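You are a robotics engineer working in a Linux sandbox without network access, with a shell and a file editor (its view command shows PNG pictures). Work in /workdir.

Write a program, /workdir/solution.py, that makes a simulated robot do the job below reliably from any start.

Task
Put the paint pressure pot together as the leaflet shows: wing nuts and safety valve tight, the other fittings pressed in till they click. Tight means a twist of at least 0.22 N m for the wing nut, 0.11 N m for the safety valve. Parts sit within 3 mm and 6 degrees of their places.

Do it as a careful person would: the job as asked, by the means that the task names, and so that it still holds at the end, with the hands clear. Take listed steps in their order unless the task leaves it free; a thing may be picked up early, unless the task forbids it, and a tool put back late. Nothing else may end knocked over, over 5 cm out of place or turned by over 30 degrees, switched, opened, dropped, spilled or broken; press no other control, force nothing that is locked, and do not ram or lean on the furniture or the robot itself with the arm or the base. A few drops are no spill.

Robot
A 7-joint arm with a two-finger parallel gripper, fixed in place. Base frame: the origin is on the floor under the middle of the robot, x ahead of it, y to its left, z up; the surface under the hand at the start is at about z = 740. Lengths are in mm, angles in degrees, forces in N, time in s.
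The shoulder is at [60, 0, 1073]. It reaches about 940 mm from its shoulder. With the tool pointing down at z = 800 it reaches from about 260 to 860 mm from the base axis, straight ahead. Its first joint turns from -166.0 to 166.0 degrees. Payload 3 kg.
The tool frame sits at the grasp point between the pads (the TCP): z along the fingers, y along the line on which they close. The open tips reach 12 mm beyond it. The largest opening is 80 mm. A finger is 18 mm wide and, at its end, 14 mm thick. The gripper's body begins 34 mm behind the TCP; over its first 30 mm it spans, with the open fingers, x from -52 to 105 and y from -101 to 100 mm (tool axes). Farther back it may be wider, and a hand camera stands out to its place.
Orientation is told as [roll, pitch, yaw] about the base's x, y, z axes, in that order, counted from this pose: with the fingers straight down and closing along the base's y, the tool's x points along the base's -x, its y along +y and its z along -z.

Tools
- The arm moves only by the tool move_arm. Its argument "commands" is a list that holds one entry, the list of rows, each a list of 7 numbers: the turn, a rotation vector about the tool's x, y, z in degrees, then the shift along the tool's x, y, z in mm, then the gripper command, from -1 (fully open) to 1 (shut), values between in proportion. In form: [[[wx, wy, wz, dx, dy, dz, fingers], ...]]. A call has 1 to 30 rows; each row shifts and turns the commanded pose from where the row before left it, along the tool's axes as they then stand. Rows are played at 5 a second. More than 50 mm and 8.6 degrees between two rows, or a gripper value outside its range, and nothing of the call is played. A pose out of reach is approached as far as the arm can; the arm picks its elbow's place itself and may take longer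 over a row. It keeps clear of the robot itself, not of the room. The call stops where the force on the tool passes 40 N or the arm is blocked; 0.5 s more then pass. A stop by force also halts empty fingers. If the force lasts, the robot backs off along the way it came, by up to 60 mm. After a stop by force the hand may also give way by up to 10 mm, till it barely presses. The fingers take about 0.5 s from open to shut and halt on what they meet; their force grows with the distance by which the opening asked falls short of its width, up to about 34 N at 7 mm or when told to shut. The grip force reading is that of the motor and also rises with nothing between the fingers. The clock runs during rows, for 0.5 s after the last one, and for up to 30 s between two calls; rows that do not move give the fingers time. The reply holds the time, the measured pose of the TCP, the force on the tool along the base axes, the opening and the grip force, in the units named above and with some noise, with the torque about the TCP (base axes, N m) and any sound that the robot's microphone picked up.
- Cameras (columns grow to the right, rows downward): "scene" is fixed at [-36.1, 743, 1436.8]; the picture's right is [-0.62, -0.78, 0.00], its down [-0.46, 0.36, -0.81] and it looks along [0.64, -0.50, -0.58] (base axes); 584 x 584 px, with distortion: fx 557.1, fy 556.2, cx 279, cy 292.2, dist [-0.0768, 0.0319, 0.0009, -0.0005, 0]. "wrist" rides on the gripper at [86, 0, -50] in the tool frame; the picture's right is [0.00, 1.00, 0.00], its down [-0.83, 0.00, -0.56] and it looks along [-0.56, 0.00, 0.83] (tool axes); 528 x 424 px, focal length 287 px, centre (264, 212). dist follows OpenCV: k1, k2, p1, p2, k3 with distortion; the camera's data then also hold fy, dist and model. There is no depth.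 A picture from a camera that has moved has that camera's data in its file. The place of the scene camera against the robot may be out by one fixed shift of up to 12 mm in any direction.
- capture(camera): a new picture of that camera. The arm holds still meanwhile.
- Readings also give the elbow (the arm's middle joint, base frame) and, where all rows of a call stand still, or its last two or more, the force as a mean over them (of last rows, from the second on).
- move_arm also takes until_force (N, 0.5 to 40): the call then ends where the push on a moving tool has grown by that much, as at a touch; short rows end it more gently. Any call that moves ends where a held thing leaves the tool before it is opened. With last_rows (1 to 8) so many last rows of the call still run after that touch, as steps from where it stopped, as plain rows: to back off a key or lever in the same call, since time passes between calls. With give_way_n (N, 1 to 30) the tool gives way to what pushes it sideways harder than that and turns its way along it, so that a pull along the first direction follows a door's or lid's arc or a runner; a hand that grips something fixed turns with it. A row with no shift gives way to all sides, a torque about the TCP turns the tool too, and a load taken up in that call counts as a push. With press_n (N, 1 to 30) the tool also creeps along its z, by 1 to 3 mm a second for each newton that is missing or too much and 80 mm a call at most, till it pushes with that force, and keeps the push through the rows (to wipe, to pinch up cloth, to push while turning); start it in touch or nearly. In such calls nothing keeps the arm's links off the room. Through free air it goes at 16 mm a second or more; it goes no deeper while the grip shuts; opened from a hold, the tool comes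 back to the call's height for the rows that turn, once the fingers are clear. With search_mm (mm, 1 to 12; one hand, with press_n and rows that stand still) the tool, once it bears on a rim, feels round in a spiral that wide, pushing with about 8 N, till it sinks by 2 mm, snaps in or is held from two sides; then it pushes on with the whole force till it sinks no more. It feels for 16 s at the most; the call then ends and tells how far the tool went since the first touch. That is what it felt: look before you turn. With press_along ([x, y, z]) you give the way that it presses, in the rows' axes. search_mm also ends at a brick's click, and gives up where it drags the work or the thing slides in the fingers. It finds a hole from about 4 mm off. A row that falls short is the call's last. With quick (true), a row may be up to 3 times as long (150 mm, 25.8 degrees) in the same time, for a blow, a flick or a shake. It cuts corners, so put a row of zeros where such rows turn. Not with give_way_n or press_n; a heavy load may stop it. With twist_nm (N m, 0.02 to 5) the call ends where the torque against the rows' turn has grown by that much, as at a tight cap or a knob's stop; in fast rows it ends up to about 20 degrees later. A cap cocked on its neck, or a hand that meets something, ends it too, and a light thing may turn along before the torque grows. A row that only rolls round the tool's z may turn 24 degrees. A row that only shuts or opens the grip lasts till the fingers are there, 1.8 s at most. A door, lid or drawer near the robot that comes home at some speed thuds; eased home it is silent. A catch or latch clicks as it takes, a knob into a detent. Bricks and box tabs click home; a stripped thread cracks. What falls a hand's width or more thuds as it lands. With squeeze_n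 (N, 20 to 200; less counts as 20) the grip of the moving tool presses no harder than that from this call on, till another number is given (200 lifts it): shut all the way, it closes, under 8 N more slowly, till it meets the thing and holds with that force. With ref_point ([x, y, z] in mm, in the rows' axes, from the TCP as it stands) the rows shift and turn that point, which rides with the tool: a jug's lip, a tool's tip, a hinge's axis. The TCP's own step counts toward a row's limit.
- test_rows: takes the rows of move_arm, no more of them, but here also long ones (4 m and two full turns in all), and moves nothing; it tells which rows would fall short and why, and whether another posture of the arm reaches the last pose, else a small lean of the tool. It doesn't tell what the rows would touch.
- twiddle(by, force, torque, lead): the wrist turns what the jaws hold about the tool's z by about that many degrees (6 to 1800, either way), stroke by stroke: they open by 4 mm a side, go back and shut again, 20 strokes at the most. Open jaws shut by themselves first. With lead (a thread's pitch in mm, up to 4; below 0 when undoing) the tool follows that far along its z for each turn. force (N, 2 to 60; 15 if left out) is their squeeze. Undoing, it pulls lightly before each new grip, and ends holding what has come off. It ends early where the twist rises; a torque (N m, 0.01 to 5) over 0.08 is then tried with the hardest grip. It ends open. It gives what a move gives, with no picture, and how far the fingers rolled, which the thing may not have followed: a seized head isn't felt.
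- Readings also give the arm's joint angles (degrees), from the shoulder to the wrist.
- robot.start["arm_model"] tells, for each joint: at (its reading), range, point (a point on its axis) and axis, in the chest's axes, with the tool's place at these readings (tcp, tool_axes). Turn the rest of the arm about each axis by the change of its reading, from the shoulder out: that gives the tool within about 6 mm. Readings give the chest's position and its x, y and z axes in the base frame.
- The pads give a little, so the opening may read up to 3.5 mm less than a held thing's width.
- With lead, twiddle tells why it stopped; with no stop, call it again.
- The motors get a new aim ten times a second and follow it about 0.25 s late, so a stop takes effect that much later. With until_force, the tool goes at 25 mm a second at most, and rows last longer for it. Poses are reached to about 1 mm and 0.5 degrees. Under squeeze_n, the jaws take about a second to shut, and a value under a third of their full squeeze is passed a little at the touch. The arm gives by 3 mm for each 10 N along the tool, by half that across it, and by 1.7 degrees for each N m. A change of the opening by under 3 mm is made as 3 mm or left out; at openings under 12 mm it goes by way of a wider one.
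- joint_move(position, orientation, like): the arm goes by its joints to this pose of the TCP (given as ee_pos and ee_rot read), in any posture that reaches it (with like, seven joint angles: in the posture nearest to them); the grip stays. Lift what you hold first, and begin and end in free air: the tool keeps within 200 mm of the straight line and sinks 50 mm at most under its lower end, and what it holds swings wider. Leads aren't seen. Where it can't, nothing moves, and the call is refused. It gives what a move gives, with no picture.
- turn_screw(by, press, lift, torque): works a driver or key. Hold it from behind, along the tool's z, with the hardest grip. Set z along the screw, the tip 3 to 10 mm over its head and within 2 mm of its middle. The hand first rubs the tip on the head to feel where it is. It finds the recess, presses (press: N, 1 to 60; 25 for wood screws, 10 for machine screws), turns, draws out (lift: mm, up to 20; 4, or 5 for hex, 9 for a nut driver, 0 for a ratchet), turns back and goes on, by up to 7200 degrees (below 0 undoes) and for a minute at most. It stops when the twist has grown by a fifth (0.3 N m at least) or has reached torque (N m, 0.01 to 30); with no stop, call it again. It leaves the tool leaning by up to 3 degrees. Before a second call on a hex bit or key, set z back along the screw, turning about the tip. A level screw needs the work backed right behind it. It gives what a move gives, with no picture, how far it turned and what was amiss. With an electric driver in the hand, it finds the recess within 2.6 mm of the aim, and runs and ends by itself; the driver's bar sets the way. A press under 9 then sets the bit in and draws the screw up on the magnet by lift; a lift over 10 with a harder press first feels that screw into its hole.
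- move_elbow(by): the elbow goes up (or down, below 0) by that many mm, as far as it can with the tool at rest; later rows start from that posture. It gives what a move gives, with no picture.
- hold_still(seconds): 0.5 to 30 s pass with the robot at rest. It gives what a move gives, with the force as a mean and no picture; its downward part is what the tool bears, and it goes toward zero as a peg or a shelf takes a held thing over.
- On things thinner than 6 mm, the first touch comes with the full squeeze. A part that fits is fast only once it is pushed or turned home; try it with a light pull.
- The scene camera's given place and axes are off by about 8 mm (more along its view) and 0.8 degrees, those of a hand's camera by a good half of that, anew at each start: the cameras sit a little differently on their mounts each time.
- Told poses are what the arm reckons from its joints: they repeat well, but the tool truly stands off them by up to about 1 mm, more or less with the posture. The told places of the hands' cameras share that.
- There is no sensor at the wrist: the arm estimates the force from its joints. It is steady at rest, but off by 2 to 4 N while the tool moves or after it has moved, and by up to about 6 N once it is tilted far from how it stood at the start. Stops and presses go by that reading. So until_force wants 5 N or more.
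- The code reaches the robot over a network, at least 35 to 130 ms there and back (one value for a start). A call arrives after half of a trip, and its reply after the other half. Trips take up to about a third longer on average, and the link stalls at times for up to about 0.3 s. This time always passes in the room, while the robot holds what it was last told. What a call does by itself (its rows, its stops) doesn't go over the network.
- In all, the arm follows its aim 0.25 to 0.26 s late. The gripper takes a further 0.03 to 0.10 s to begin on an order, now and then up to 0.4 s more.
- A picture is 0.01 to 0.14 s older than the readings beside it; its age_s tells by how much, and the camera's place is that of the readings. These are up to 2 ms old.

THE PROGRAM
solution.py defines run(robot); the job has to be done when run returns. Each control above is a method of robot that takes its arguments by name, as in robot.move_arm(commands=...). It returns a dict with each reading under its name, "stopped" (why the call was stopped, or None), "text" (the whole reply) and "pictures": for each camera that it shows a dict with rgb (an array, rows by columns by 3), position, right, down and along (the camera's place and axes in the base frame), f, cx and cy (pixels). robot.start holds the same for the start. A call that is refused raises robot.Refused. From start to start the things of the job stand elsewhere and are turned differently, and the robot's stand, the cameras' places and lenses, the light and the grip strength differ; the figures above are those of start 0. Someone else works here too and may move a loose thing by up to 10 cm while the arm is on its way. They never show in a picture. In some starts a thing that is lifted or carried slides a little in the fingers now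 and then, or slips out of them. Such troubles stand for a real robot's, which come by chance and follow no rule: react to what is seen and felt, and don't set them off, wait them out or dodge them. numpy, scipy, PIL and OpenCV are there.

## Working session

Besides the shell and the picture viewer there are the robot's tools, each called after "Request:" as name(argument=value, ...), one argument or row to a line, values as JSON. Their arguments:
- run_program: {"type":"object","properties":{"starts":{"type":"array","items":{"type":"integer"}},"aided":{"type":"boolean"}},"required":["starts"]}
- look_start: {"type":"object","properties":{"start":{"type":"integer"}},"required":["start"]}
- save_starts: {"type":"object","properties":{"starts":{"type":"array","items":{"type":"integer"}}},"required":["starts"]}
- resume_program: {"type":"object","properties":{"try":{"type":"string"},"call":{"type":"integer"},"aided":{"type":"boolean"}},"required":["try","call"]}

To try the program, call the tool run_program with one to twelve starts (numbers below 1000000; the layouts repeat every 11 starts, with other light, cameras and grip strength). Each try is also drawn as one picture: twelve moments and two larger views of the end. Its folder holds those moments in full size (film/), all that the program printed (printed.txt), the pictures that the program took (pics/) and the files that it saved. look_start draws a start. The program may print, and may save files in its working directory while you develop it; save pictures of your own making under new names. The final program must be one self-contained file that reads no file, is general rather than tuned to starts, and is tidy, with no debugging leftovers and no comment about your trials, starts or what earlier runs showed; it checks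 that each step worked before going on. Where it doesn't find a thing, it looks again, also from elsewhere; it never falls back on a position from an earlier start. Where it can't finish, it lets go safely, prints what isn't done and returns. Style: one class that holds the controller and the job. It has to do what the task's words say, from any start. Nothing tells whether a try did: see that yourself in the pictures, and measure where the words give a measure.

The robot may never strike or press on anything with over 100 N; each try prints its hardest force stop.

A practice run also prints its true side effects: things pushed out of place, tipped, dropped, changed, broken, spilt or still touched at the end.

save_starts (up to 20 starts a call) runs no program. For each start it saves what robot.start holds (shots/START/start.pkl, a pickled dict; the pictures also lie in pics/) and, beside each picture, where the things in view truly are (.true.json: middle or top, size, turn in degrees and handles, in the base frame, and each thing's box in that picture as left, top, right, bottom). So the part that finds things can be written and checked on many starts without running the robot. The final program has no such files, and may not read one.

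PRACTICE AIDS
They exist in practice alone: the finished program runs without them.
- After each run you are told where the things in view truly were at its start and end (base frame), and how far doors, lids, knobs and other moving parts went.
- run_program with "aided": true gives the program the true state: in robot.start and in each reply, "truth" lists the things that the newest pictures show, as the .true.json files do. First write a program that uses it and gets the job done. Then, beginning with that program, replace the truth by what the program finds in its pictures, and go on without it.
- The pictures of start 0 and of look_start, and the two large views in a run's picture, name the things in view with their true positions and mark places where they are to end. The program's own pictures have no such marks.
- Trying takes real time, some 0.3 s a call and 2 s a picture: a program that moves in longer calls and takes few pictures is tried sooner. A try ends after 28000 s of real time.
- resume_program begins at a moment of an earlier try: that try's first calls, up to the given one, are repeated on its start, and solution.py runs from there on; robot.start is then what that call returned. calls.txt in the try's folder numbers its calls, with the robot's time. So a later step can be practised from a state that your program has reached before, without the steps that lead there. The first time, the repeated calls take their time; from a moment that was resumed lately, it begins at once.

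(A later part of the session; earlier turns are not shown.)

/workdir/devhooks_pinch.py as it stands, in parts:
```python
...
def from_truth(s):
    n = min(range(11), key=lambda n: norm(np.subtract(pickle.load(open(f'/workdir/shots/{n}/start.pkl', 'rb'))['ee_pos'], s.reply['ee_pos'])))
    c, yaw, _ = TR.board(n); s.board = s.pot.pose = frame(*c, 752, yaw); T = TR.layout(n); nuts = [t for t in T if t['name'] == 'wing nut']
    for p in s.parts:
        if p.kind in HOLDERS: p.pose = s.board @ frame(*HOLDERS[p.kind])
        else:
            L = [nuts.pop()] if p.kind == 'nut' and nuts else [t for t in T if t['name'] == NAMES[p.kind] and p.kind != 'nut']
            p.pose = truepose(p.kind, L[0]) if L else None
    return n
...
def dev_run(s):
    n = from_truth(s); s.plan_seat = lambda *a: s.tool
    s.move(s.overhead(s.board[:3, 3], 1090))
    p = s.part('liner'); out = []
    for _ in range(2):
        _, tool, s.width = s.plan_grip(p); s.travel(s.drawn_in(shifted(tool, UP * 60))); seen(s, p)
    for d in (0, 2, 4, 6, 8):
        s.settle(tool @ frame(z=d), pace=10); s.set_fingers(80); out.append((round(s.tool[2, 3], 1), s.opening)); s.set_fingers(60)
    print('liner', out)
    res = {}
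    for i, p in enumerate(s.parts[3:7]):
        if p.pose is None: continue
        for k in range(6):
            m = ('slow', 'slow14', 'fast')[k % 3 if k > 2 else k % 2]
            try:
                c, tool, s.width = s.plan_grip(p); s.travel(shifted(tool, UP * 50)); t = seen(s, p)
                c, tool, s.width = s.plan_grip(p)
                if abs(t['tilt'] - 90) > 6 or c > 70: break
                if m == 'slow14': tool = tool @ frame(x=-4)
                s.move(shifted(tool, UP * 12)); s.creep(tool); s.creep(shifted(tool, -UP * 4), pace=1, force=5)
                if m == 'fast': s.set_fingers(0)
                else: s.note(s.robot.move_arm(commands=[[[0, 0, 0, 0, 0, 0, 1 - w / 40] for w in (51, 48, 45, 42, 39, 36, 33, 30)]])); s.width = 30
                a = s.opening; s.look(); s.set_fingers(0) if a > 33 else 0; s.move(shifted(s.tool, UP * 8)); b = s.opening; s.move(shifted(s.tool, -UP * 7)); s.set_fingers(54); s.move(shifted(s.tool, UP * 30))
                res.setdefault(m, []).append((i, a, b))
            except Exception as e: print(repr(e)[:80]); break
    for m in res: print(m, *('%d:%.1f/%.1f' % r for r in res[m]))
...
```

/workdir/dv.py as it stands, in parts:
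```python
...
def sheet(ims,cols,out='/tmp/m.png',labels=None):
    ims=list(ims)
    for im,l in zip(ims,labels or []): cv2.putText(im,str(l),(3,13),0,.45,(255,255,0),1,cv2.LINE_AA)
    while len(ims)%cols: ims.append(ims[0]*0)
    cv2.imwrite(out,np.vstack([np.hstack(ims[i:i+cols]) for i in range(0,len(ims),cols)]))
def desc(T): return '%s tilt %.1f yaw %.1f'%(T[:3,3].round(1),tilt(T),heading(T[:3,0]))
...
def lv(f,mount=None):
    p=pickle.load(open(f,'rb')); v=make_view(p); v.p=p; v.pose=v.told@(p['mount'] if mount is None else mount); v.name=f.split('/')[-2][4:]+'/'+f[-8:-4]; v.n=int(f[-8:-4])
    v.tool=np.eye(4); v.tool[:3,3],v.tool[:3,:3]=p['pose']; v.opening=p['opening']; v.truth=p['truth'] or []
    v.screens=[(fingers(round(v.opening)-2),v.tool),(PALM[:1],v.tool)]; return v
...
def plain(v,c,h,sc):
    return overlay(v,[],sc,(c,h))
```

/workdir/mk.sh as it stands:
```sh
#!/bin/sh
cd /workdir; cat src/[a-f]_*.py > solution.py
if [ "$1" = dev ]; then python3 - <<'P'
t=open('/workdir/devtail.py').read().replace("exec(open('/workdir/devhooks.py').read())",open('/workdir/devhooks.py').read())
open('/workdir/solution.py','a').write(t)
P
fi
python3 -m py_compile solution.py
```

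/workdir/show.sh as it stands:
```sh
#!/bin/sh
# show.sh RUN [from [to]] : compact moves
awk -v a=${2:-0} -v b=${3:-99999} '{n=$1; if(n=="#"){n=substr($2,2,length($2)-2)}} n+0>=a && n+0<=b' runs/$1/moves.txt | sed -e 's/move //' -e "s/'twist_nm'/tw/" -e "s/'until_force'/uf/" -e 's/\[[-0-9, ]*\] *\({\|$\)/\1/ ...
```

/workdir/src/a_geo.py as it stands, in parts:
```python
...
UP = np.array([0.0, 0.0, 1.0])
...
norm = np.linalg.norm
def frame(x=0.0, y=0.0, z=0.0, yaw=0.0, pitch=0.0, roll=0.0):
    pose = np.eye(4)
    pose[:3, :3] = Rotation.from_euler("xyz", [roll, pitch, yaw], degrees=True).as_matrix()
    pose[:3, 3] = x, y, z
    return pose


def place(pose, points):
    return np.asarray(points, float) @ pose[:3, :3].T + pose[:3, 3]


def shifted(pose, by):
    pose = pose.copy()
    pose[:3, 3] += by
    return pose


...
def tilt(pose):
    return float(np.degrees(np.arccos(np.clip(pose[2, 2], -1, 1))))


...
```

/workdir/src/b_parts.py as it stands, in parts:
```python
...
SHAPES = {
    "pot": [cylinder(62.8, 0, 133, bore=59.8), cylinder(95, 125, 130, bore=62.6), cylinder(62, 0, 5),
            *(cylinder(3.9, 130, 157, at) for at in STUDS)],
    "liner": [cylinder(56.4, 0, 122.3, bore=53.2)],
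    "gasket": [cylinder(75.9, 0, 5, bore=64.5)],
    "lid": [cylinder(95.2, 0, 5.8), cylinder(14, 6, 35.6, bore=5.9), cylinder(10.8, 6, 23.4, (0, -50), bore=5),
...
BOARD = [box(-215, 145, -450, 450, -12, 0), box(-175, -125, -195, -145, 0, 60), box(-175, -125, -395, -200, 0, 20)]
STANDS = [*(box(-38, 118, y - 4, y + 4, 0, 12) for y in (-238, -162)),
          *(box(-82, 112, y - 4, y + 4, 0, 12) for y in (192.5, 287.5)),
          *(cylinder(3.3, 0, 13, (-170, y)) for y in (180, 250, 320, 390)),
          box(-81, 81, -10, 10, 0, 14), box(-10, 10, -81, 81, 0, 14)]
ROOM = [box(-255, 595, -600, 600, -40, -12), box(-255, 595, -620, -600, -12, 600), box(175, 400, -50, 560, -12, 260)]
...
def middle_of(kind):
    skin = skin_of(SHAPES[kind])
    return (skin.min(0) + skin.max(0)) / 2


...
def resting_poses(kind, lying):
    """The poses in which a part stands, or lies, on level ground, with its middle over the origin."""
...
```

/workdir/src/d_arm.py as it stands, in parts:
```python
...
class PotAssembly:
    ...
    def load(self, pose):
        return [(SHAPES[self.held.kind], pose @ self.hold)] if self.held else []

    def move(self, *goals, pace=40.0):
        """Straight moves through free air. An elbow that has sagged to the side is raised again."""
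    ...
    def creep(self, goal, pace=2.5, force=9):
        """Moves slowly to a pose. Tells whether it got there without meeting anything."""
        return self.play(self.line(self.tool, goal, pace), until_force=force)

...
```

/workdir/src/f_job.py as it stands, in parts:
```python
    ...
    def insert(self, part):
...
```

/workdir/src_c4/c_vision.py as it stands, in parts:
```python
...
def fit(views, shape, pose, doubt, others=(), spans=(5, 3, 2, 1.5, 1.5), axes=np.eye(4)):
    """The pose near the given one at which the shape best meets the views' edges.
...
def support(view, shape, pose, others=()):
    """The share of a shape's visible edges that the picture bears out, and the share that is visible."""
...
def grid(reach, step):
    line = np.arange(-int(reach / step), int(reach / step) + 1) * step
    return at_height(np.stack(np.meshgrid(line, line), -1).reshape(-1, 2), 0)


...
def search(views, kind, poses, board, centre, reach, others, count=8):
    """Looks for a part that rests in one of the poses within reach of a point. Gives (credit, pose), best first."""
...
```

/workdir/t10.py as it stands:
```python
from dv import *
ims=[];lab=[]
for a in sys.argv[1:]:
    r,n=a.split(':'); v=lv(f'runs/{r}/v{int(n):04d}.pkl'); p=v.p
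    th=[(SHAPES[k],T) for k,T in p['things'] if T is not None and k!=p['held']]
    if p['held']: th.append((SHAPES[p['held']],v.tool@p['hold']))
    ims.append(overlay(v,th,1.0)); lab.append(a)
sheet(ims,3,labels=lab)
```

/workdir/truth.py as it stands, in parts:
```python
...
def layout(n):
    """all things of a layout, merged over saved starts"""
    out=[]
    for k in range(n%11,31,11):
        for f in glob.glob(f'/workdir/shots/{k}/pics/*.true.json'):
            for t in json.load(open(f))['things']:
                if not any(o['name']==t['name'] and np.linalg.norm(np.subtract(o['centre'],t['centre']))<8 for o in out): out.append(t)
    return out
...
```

```bash
cd /workdir; tail -6 runs/030_start32/log.txt | cut -c1-150; python3 - <<'E'
import pickle,glob
for f in sorted(glob.glob('/workdir/runs/030_start32/v*.pkl'))[-4:]:
    p=pickle.load(open(f,'rb')); print([(t['centre'],t['tilt']) for t in p['truth'] if t['name']=='wing nut'])
E
./show.sh 030_start3 238 | sed -e 's/ T \[[^]]*\]//' | cut -c1-150; grep 'locate nut\|pick nut\|missed' runs/028_start32/log.txt | cut -c1-125; python3 t10.py 028_start32:252 028_start32:265 028_start32:366;  python3 - <<'E'
import sys; sys.path.insert(0,'/workdir')
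from dv import *
ims=[];lab=[]
for r,n in (('028_start32',252),('028_start32',265),('028_start32',366),('028_start32',261)):
    v=lv(f'runs/{r}/v{n:04d}.pkl'); L=[t for t in v.truth if t['name']=='wing nut']; t=min(L,key=lambda t:norm(t['centre']-v.tool[:3,3])); ims.append(plain(v,t['centre'],170,3.5)); lab.append(n)
fs=sorted(glob.glob('runs/030_start3/v*.pkl'))
for f in (fs[2],fs[3],fs[5],fs[-1]):
    v=lv(f); L=[t for t in v.truth if t['name']=='wing nut']; t=min(L,key=lambda t:norm(t['centre']-v.tool[:3,3])); ims.append(plain(v,t['centre'],170,2.0)); lab.append(v.n)
sheet(ims,4,labels=lab)
E
```

```text
[27] plan_grip nut 26 [109.  617.7 764.8   0.   -0.    0.  -38.5] 54
[29] plan_grip nut inf False None
[29] plan_grip nut 25 [ 74.2 711.2 764.8   0.   -0.    0.   63.2] 54
[31] plan_grip nut inf False None
[31] plan_grip nut 86 [ 94.3 797.5 767.    8.6  12.3  -0.   57.5] 54
[33] plan_grip nut inf False None
[([667.0, 397.0, 760.0], 90), ([707.0, 457.0, 760.0], 90), ([636.0, 505.0, 760.0], 90), ([655.0, 207.0, 760.0], 90)]
[([667.0, 397.0, 760.0], 90), ([707.0, 457.0, 760.0], 90), ([636.0, 505.0, 760.0], 90), ([655.0, 207.0, 760.0], 90)]
[([667.0, 397.0, 760.0], 90), ([707.0, 457.0, 760.0], 90), ([636.0, 505.0, 760.0], 90), ([655.0, 207.0, 760.0], 90)]
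[([667.0, 397.0, 760.0], 90), ([707.0, 457.0, 760.0], 90), ([636.0, 505.0, 760.0], 90), ([655.0, 207.0, 760.0], 90)]
238 2  t 274.4 [601.5, 539.2, 795.2] [0.0, 0.1, -173.9] F [0.1, -0.3, 1.0] op 53.6 0.1 
# [238] plan_grip nut 47 [535.2 501.8 764.8   0.   -0.    0.  -81.6] 54
239 29  t 281.1 [537.2, 503.0, 814.8] [0.0, 0.1, -27.9] F [-0.4, 0.5, 1.1] op 53.6 0.0 
240 3  t 282.3 [535.3, 502.9, 815.0] [-0.1, -0.2, -35.0] F [0.3, -0.6, 0.0] op 53.6 0.1 
241 capture 
# [241] plan_grip nut 43 [536.2 503.8 764.8   0.   -0.    0.  -81.6] 54
242 2  t 283.6 [535.4, 503.0, 776.6] [-0.1, -0.2, -34.9] F [-0.8, -0.3, 1.3] op 53.6 0.1 
243 5 {uf: 9} t 285.2 [536.6, 504.1, 764.7] [0.0, 0.3, -34.9] F [0.5, -0.4, 0.8] op 53.6 0.1 
244 4 {uf: 5} t 286.9 [536.6, 504.1, 764.3] [0.0, 0.3, -34.9] F [0.3, 0.4, 0.7] op 53.6 0.0 {'row 4: the force on the tool changed by as much as was a
245 8  t 289.6 [536.3, 504.2, 764.3] [0.0, -0.2, -35.0] F [-1.0, 0.9, -0.2] op 38.1 32.0 
246 capture 
247 1  t 290.5 [536.3, 504.2, 764.3] [0.0, -0.2, -35.0] F [-0.9, 0.8, -0.2] op 38.1 31.6 
248 2  t 291.5 [536.5, 504.3, 772.0] [0.1, -0.2, -35.0] F [0.2, -1.2, 0.7] op 38.1 31.4 
249 2  t 292.6 [535.8, 503.7, 764.1] [0.0, -0.2, -35.0] F [0.9, -0.3, 2.0] op 38.1 31.8 {'row 2: the force on the tool passed its limit at 40 N (the r
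[106] locate nut True [707.  467.6 759.6] t89.8 y-3.3 ERR [-0.7 -0.5 -0.4] (true t90 y-3.0)
[114] pick nut op 39.6 hold [-17.6  -0.5   5.2] [1.0, -0.0, -0.01]
[125] locate nut True [671.9 337.4 750.8] t1.0 y162.5 ERR [-0.2 -0.8 -1.1] (true t0 y-17.0)
[127] locate nut True [673.  336.3 753.2] t1.0 y162.5 ERR [ 0.9 -1.5  1.3] (true t0 y-17.0)
[134] pick nut op 16.1 hold [ 0.2 -0.  15.8] [-0.01, 0.0, -1.0]
[183] locate nut True [626.5 496.7 760.2] t90.2 y128.2 ERR [-0.7 -1.4  0.1] (true t90 y128.0)
[189] pick nut op 39.3 hold [-16.8  -2.8   4.1] [0.99, 0.17, 0.0]
[198] locate nut True [661.4 308.8 752.2] t0.7 y77.0 ERR [-0.5 -1.1  0.3] (true t0 y77.0)
[203] pick nut op 16.1 hold [ 0.7  0.  15.7] [-0.08, -0.0, -1.0]
[252] locate nut True [652.1 194.4 760.3] t90.0 y169.4 ERR [-0.9 -1.7  0.3] (true t90 y170.0)
[258] TROUBLE in pick the fingers missed the nut
[263] locate nut False [660.5 157.6 764. ] t122.8 y-23.3 ERR [-0.1 -1.  -2.1] (true t123 y-23.0)
[265] locate nut True [665.7 385.2 759.7] t89.6 y174.5 ERR [-0.2 -0.7 -0.2] (true t90 y174.0)
[272] TROUBLE in pick the fingers missed the nut
[283] locate nut True [668.5 380.1 760. ] t90.1 y-10.2 ERR [-0.5 -0.8  0. ] (true t90 y170.0)
[289] pick nut op 39.8 hold [-17.1  -0.2   4.6] [1.0, -0.0, 0.0]
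[300] locate nut True [676.8 334.  751.9] t0.8 y88.3 ERR [-1.2 -1.8  0. ] (true t0 y-92.0)
[305] pick nut op 16.1 hold [ 0.4  0.  15.7] [-0.01, -0.0, -1.0]
[352] locate nut True [660.4 157.8 764.9] t122.0 y-23.4 ERR [-0.3 -0.8 -1. ] (true t123 y-23.0)
[358] pick nut op 15.4 hold [-10.3  10.1   4.1] [0.77, -0.54, 0.34]
[364] locate nut True [693.8 341.7 759.7] t90.0 y71.4 ERR [-0.6 -0.9 -0.3] (true t90 y71.0)
[366] locate nut True [693.8 341.3 760. ] t90.2 y71.3 ERR [-0.7 -1.3  0. ] (true t90 y71.0)
[372] TROUBLE in pick the fingers missed the nut
[377] locate nut False [672.9 336.2 752.7] t7.3 y-0.1 ERR [-0.3 -0.6  0.7] (true t0 y-180.0)
[379] locate nut True [670.6 334.8 753. ] t1.3 y0.5 ERR [-1.3 -1.   1.1] (true t0 y-180.0)
[384] pick nut op 16.1 hold [ 1.4  0.  15.3] [-0.16, -0.0, -0.99]
```

View /tmp/m.png

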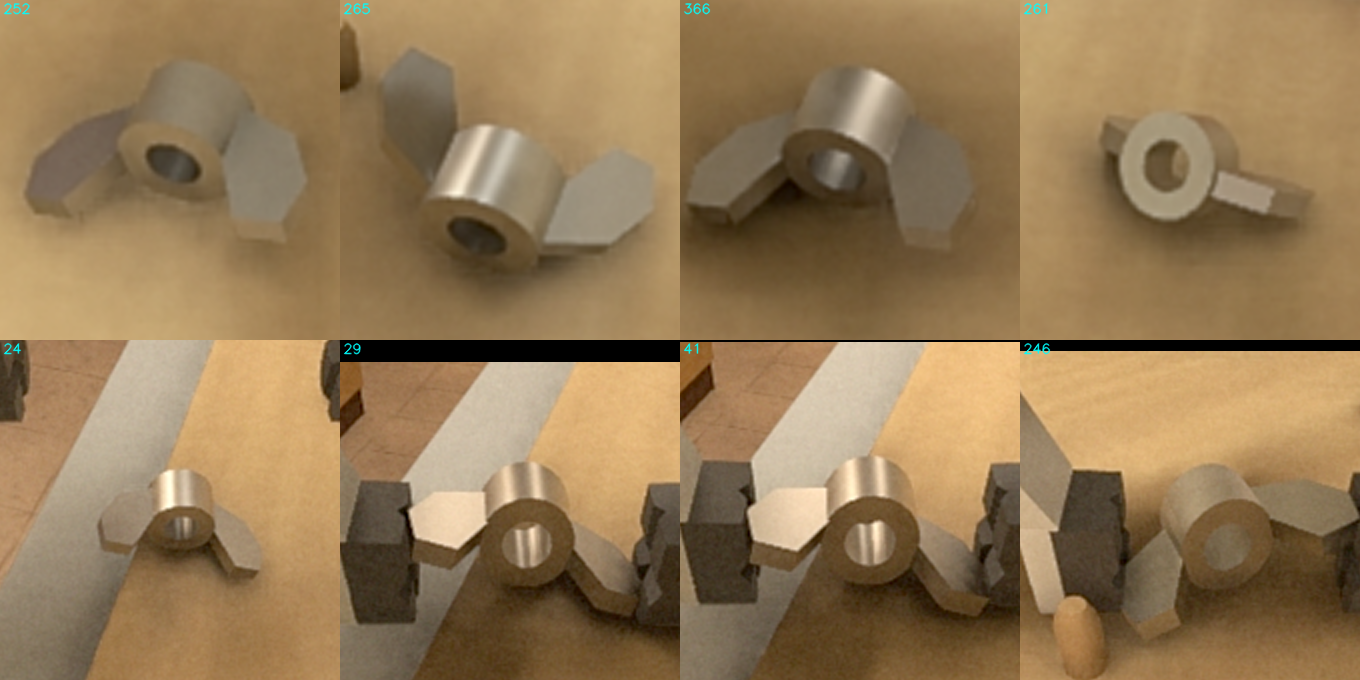

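```bash
cd /workdir; python3 - <<'E'
for f in ('devhooks_pinch.py','devhooks_drop.py'):
    s=open(f).read()
    a=s.index("    n = min(range(11), key"); b=s.index("\n",a)
    s=s[:a]+"    T0 = s.robot.start['truth']; n = min(range(11), key=lambda n: sum(min([norm(np.subtract(t['centre'], u['centre'])) for u in TR.layout(n) if u['name'] == t['name']] or [0]) for t in T0))"+s[b:]
    s=s.replace("for d in (0, 2, 4, 6, 8):","for d in ():").replace("m = ('slow', 'slow14', 'fast')[k % 3 if k > 2 else k % 2]","m = ('slow', 'slow', 'slow', 'fast', 'fast', 'fast')[k]").replace("s.move(shifted(s.tool, -UP * 7));","s.creep(shifted(s.tool, -UP * 6));")
    open(f,'w').write(s)
E
cp devhooks_pinch.py devhooks.py; ./mk.sh dev; cp devhooks0.py devhooks.py
grep -B3 '\[265\] locate\|\[283\] locate\|\[252\] locate' runs/028_start32/log.txt | grep 'hunt\|refit' | cut -c1-120; grep '] survey' runs/028_start32/log.txt | head -1 | cut -c1-330
python3 - <<'E'
import sys; sys.path.insert(0,'/workdir')
from dv import *
v=lv('runs/028_start32/v0265.pkl'); p=v.p
th=[(k,T) for k,T in p['things'] if T is not None]
me=min((T for k,T in th if k=='nut'),key=lambda T:norm(T[:3,3]-v.tool[:3,3]))
oth=[(BOARD+STANDS+ROOM,p['board'])]+[(SHAPES[k],T) for k,T in th if T is not me]
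print('prior',desc(me),support(v,SHAPES['nut'],me,oth))
c=place(me,middle_of('nut'))
for n in (4,12):
    print([(round(s,2),desc(T)) for s,T in search([v],'nut',resting_poses('nut',True),p['board'],c,20,oth,n)][:3])
E
```

```text
[252] refit nut 0.27 [652.2 194.3 760.2] t90.1 y173.3
[252] hunt nut [0.64, 0.64, 0.24, 0.22, 0.2, 0.18]
[265] refit nut 0.24 [662.4 385.1 760.7] t88.3 y164.1
[265] hunt nut [0.68, 0.68, 0.33, 0.29, 0.25, 0.24]
[283] refit nut 0.72 [668.5 380.2 759.9] t90.1 y-10.2
[283] hunt nut [0.72, 0.72, 0.72, 0.72, 0.3, 0.26]
[25] survey liner ([10.0, -400.0, -0.0], 0); gasket ([40.0, -200.0, 12.0], 0); lid ([15.0, 240.0, 12.0], 0); nut ([-180.0, 405.0, 9.0], 88); nut ([-142.0, 292.0, 9.0], 89); nut ([-156.0, 102.0, 8.0], 89); nut ([-101.0, 374.0, 9.0], 90); valve ([-150.0, -370.0, 9.0], 0); tube ([-150.0, -170.0, -0.0], 0); gauge ([-151.0, -426.0, 1
prior [662.7 385.3 760.5] tilt 88.6 yaw 174.4 (0.07673539606085863, np.float64(1.0))
[(0.68, '[665.7 385.2 759.7] tilt 89.6 yaw 174.5'), (0.68, '[665.7 385.2 759.7] tilt 89.6 yaw 174.5'), (0.24, '[649.4 394.9 761. ] tilt 94.9 yaw 103.1')]
[(0.68, '[665.7 385.2 759.7] tilt 89.6 yaw 174.5'), (0.68, '[665.7 385.2 759.7] tilt 89.6 yaw 174.5'), (0.24, '[649.4 394.9 761. ] tilt 94.9 yaw 103.1')]
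```

Request:
run_program(
  starts=[32,47],
  aided=true,
)

```text
start 32: the program ran to its end; ended at 205 s after 165 calls; force stops 0; side effects: none; picture: runs/031_start32/film.png
truly, at the start (base frame, mm): pot liner middle [816.0, -305.0, 813.0], turned -109.0 degrees; lid gasket middle [846.0, -105.0, 766.0], turned -90.0 degrees; pot lid middle [821.0, 335.0, 782.0], turned -90.0 degrees; wing nut middle [665.0, 397.0, 760.0], turned 174.0 degrees; wing nut middle [704.0, 457.0, 760.0], turned -3.0 degrees; wing nut middle [635.0, 507.0, 760.0], turned 128.0 degrees; wing nut middle [652.0, 207.0, 760.0], turned 170.0 degrees; pickup tube middle [656.0, -75.0, 837.0], turned -90.0 degrees; air regulator middle [656.0, -140.0, 789.0], turned -90.0 degrees; regulator knob middle [631.0, 61.0, 763.0], turned -24.0 degrees; pressure gauge middle [654.0, -331.0, 773.0], turned -60.0 degrees; safety valve middle [656.0, -275.0, 785.0], turned -90.0 degrees; pressure pot middle [806.0, 95.0, 831.0], turned -90.0 degrees; paint pot board middle [771.0, 95.0, 776.0], turned -90.0 degrees
truly, at the end (base frame, mm): pot liner middle [816.0, -305.0, 813.0], turned -109.0 degrees; lid gasket middle [846.0, -105.0, 766.0], turned -90.0 degrees; pot lid middle [821.0, 335.0, 782.0], turned -90.0 degrees; wing nut middle [667.0, 397.0, 760.0], turned 174.0 degrees; wing nut middle [706.0, 456.0, 760.0], turned -2.0 degrees; wing nut middle [637.0, 503.0, 760.0], turned 125.0 degrees; pickup tube middle [656.0, -75.0, 837.0], turned -90.0 degrees; air regulator middle [656.0, -140.0, 789.0], turned -90.0 degrees; regulator knob middle [631.0, 61.0, 763.0], turned -24.0 degrees; pressure gauge middle [654.0, -331.0, 773.0], turned -61.0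 degrees; safety valve middle [656.0, -275.0, 785.0], turned -90.0 degrees; pressure pot middle [806.0, 95.0, 831.0], turned -90.0 degrees; paint pot board middle [771.0, 95.0, 776.0], turned -90.0 degrees
liner []
slow 0:29.7/29.7 1:39.1/39.1 1:39.1/39.1 1:39.1/39.1 2:39.8/39.8 2:39.6/39.6 2:39.8/39.6
fast 1:39.1/39.1 1:39.8/39.8 1:39.3/39.3 2:39.3/39.3 2:39.6/39.6 2:39.3/39.3

start 47: the program ran to its end; ended at 266 s after 235 calls; force stops 1, the hardest at 40 N; side effects: none; picture: runs/031_start47/film.png
truly, at the start (base frame, mm): pot liner middle [783.0, -254.0, 813.0], turned 149.0 degrees; lid gasket middle [746.0, -55.0, 766.0], turned -90.0 degrees; pot lid middle [721.0, 385.0, 782.0], turned -90.0 degrees; wing nut middle [538.0, 501.0, 760.0], turned -105.0 degrees; wing nut middle [596.0, 537.0, 760.0], turned 95.0 degrees; wing nut middle [575.0, 414.0, 760.0], turned 118.0 degrees; wing nut middle [500.0, 251.0, 760.0], turned 16.0 degrees; pickup tube middle [556.0, -25.0, 837.0], turned -90.0 degrees; air regulator middle [556.0, -90.0, 789.0], turned -90.0 degrees; regulator knob middle [565.0, 357.0, 763.0], turned -62.0 degrees; pressure gauge middle [483.0, -171.0, 761.0], turned -109.0 degrees; safety valve middle [556.0, -225.0, 785.0], turned -90.0 degrees
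truly, at the end (base frame, mm): pot liner middle [783.0, -254.0, 813.0], turned 149.0 degrees; lid gasket middle [746.0, -55.0, 766.0], turned -90.0 degrees; pot lid middle [721.0, 385.0, 782.0], turned -90.0 degrees; wing nut middle [539.0, 508.0, 760.0], turned -100.0 degrees; wing nut middle [597.0, 536.0, 760.0], turned 93.0 degrees; wing nut middle [575.0, 414.0, 760.0], turned 118.0 degrees; wing nut middle [500.0, 251.0, 760.0], turned 17.0 degrees; pickup tube middle [556.0, -25.0, 837.0], turned -90.0 degrees; air regulator middle [556.0, -90.0, 789.0], turned -90.0 degrees; regulator knob middle [565.0, 357.0, 763.0], turned -62.0 degrees; pressure gauge middle [483.0, -171.0, 761.0], turned -109.0 degrees; safety valve middle [556.0, -225.0, 785.0], turned -90.0 degrees; pressure pot middle [706.0, 145.0, 831.0], turned -90.0 degrees; paint pot board middle [671.0, 145.0, 776.0], turned -90.0 degrees; blue tester pot middle [731.0, 882.0, 774.0], turned 0.0 degrees
liner []
slow 0:39.5/39.5 0:39.2/39.2 0:39.5/39.5 1:39.5/39.5 1:39.5/39.5 1:39.5/39.5 2:39.5/39.5 2:39.5/39.5 2:39.2/39.2 3:29.8/29.8
fast 0:39.5/39.5 0:39.5/39.5 0:39.5/39.5 1:39.8/39.8 1:39.2/39.2 1:39.5/39.5 2:48.5/39.8 2:39.2/39.2 2:39.5/39.5
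```

```bash
cd /workdir; cat > t14.py <<'E'
from dv import *
for a in sys.argv[1:]:
    r,n=a.split(':'); v=lv(f'runs/{r}/v{int(n):04d}.pkl'); p=v.p; pot=p['things'][0][1]
    pot=fit([v],SHAPES['pot'],pot,(1,1,.01,.01,.01,1)); oth=[(SHAPES['pot'],pot)]
    R=[fit([v],SHAPES['liner'],shifted(pot@frame(z=5),d),(2,2,1,.3,.3,1),oth,spans=(3,2,1.5,1.5)) for d in grid(2,2)]
    R=sorted([(support(v,SHAPES['liner'],T,oth)[0],T) for T in R],key=lambda x:-x[0])
    print(a,[('%.2f'%s,(place(T,(0,0,122))-place(pot,(0,0,127))).round(1).tolist(),round(tilt(T),1)) for s,T in (R[0],R[4],R[-1])],[t['centre'] for t in v.truth if t['name'] in('pot liner','pressure pot')])
E
ls runs/028_start32/v004*.pkl | xargs -n1 basename | tr '\n' ' '; python3 t14.py 028_start41:36 028_start41:40 028_start41:46 028_start41:48 028_start41:51 028_start32:41 028_start32:48 | cut -c1-230; ./show.sh 028_start41 39 45 | grep -v '^#' | cut -c1-130; ./show.sh 028_start32 40 47 | grep -v 'captu\|_pot' | cut -c1-130
```

```text
v0041.pkl v0048.pkl 028_start41:36 [('0.15', [3.4, -0.6, -0.2], 0.1), ('0.13', [-1.4, 1.6, 0.5], 0.1), ('0.10', [1.9, 0.5, 0.1], 0.0)] [[358.0, 496.0, 958.0], [361.0, 496.0, 831.0]]
028_start41:40 [('0.17', [-2.1, 1.8, 0.7], 0.6), ('0.09', [0.2, 2.2, 0.3], 0.2), ('0.06', [2.0, -2.0, 0.0], 0.1)] [[359.0, 497.0, 824.0], [361.0, 496.0, 831.0]]
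028_start41:46 [('0.72', [-2.1, 0.5, 0.1], 0.2), ('0.36', [1.0, 2.2, 0.1], 0.3), ('0.30', [1.8, -1.9, 0.7], 0.2)] [[359.0, 496.0, 818.0], [361.0, 496.0, 831.0]]
028_start41:48 [('0.69', [-2.4, 0.6, 0.3], 0.1), ('0.38', [1.1, 0.1, -0.1], 0.4), ('0.32', [-2.4, -2.9, 0.5], 0.2)] [[359.0, 496.0, 818.0], [361.0, 496.0, 831.0]]
028_start41:51 [('0.74', [-2.2, 0.6, 0.1], 0.9), ('0.42', [0.8, 1.5, 1.3], 0.7), ('0.34', [-1.9, -3.0, 0.5], 0.2)] [[359.0, 496.0, 818.0], [361.0, 496.0, 831.0]]
028_start32:41 [('0.18', [0.4, -1.7, 0.2], 0.1), ('0.13', [1.9, -2.2, 0.6], 0.1), ('0.10', [-1.9, -1.9, 0.3], 0.1)] [[806.0, 94.0, 824.0], [806.0, 95.0, 831.0]]
028_start32:48 [('0.77', [-1.4, -0.2, 0.0], 0.1), ('0.43', [1.8, -1.8, 0.1], 0.6), ('0.38', [0.3, 2.4, 0.4], 0.5)] [[805.0, 95.0, 818.0], [806.0, 95.0, 831.0]]
39 22 {uf: 9} t 109.3 [359.6, 496.4, 885.1] [0.2, 0.8, 120.2] F [0.1, -1.2, 0.6] T [0.12, 0.09, 0.06] op 78.3 0.0 
40 capture 
41 2  t 111.2 [359.7, 496.1, 882.4] [0.4, 0.1, 120.2] F [2.0, -0.7, 0.6] T [0.07, 0.21, 0.06] op 78.3 0.0 
42 2  t 112.2 [359.8, 495.3, 883.1] [0.4, 0.1, 120.2] F [1.4, -0.6, 0.0] T [0.02, 0.18, 0.01] op 78.3 0.1 
43 3 {uf: 9} t 113.5 [359.9, 495.0, 879.0] [0.4, 0.1, 120.2] F [1.1, -1.3, -0.3] T [0.08, 0.11, 0.09] op 78.3 0.0 
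44 1  t 114.5 [359.9, 495.1, 879.0] [0.4, 0.1, 120.2] F [1.2, -1.2, 0.7] T [0.07, 0.13, 0.06] op 68.3 0.1 
45 4  t 115.9 [360.0, 495.1, 934.6] [0.4, 0.1, 120.2] F [1.4, -2.0, -1.3] T [0.16, 0.23, -0.11] op 68.3 0.1 
40 23 {uf: 9} t 108.3 [806.2, 92.7, 884.4] [-0.5, -7.9, 80.9] F [0.2, -1.4, -0.3] T [0.13, 0.15, 0.04] op 77.5 0.0 
# [41] look_at_hold 0.88 [ 16.3   0.9 120.2] [-1.   7.8  0. ] ERR [-0.6 -2.   0.1] (true t1 y-28.0)
42 2  t 110.0 [804.2, 93.2, 883.2] [-1.2, -7.8, 81.0] F [-0.5, -1.6, 1.0] T [0.23, 0.03, 0.14] op 77.5 0.0 
43 2  t 111.0 [803.9, 94.1, 881.7] [-1.2, -7.8, 81.0] F [0.9, -1.4, 1.3] T [0.18, 0.15, 0.06] op 77.5 0.0 
44 2  t 112.0 [804.3, 93.3, 882.3] [-1.2, -7.8, 81.0] F [1.4, -2.6, -0.3] T [0.32, 0.16, -0.02] op 77.5 0.1 
45 2 {uf: 9} t 113.1 [804.3, 93.3, 878.5] [-1.2, -7.8, 81.0] F [0.1, -1.0, 1.4] T [0.01, 0.0, 0.0] op 77.5 0.0 
# [45] lower [ 0.4 -0.4  0.1] t0.2 y79.3 [0.1, -1.0, 1.4]
46 1  t 114.1 [804.3, 93.1, 878.5] [-0.9, -8.2, 80.9] F [-0.3, -1.0, 2.3] T [0.07, 0.03, -0.01] op 67.6 0.1 
47 4  t 115.6 [804.2, 93.3, 934.1] [-0.9, -8.2, 80.9] F [-0.1, 0.2, 1.4] T [0.05, 0.09, -0.16] op 67.6 0.1 
```

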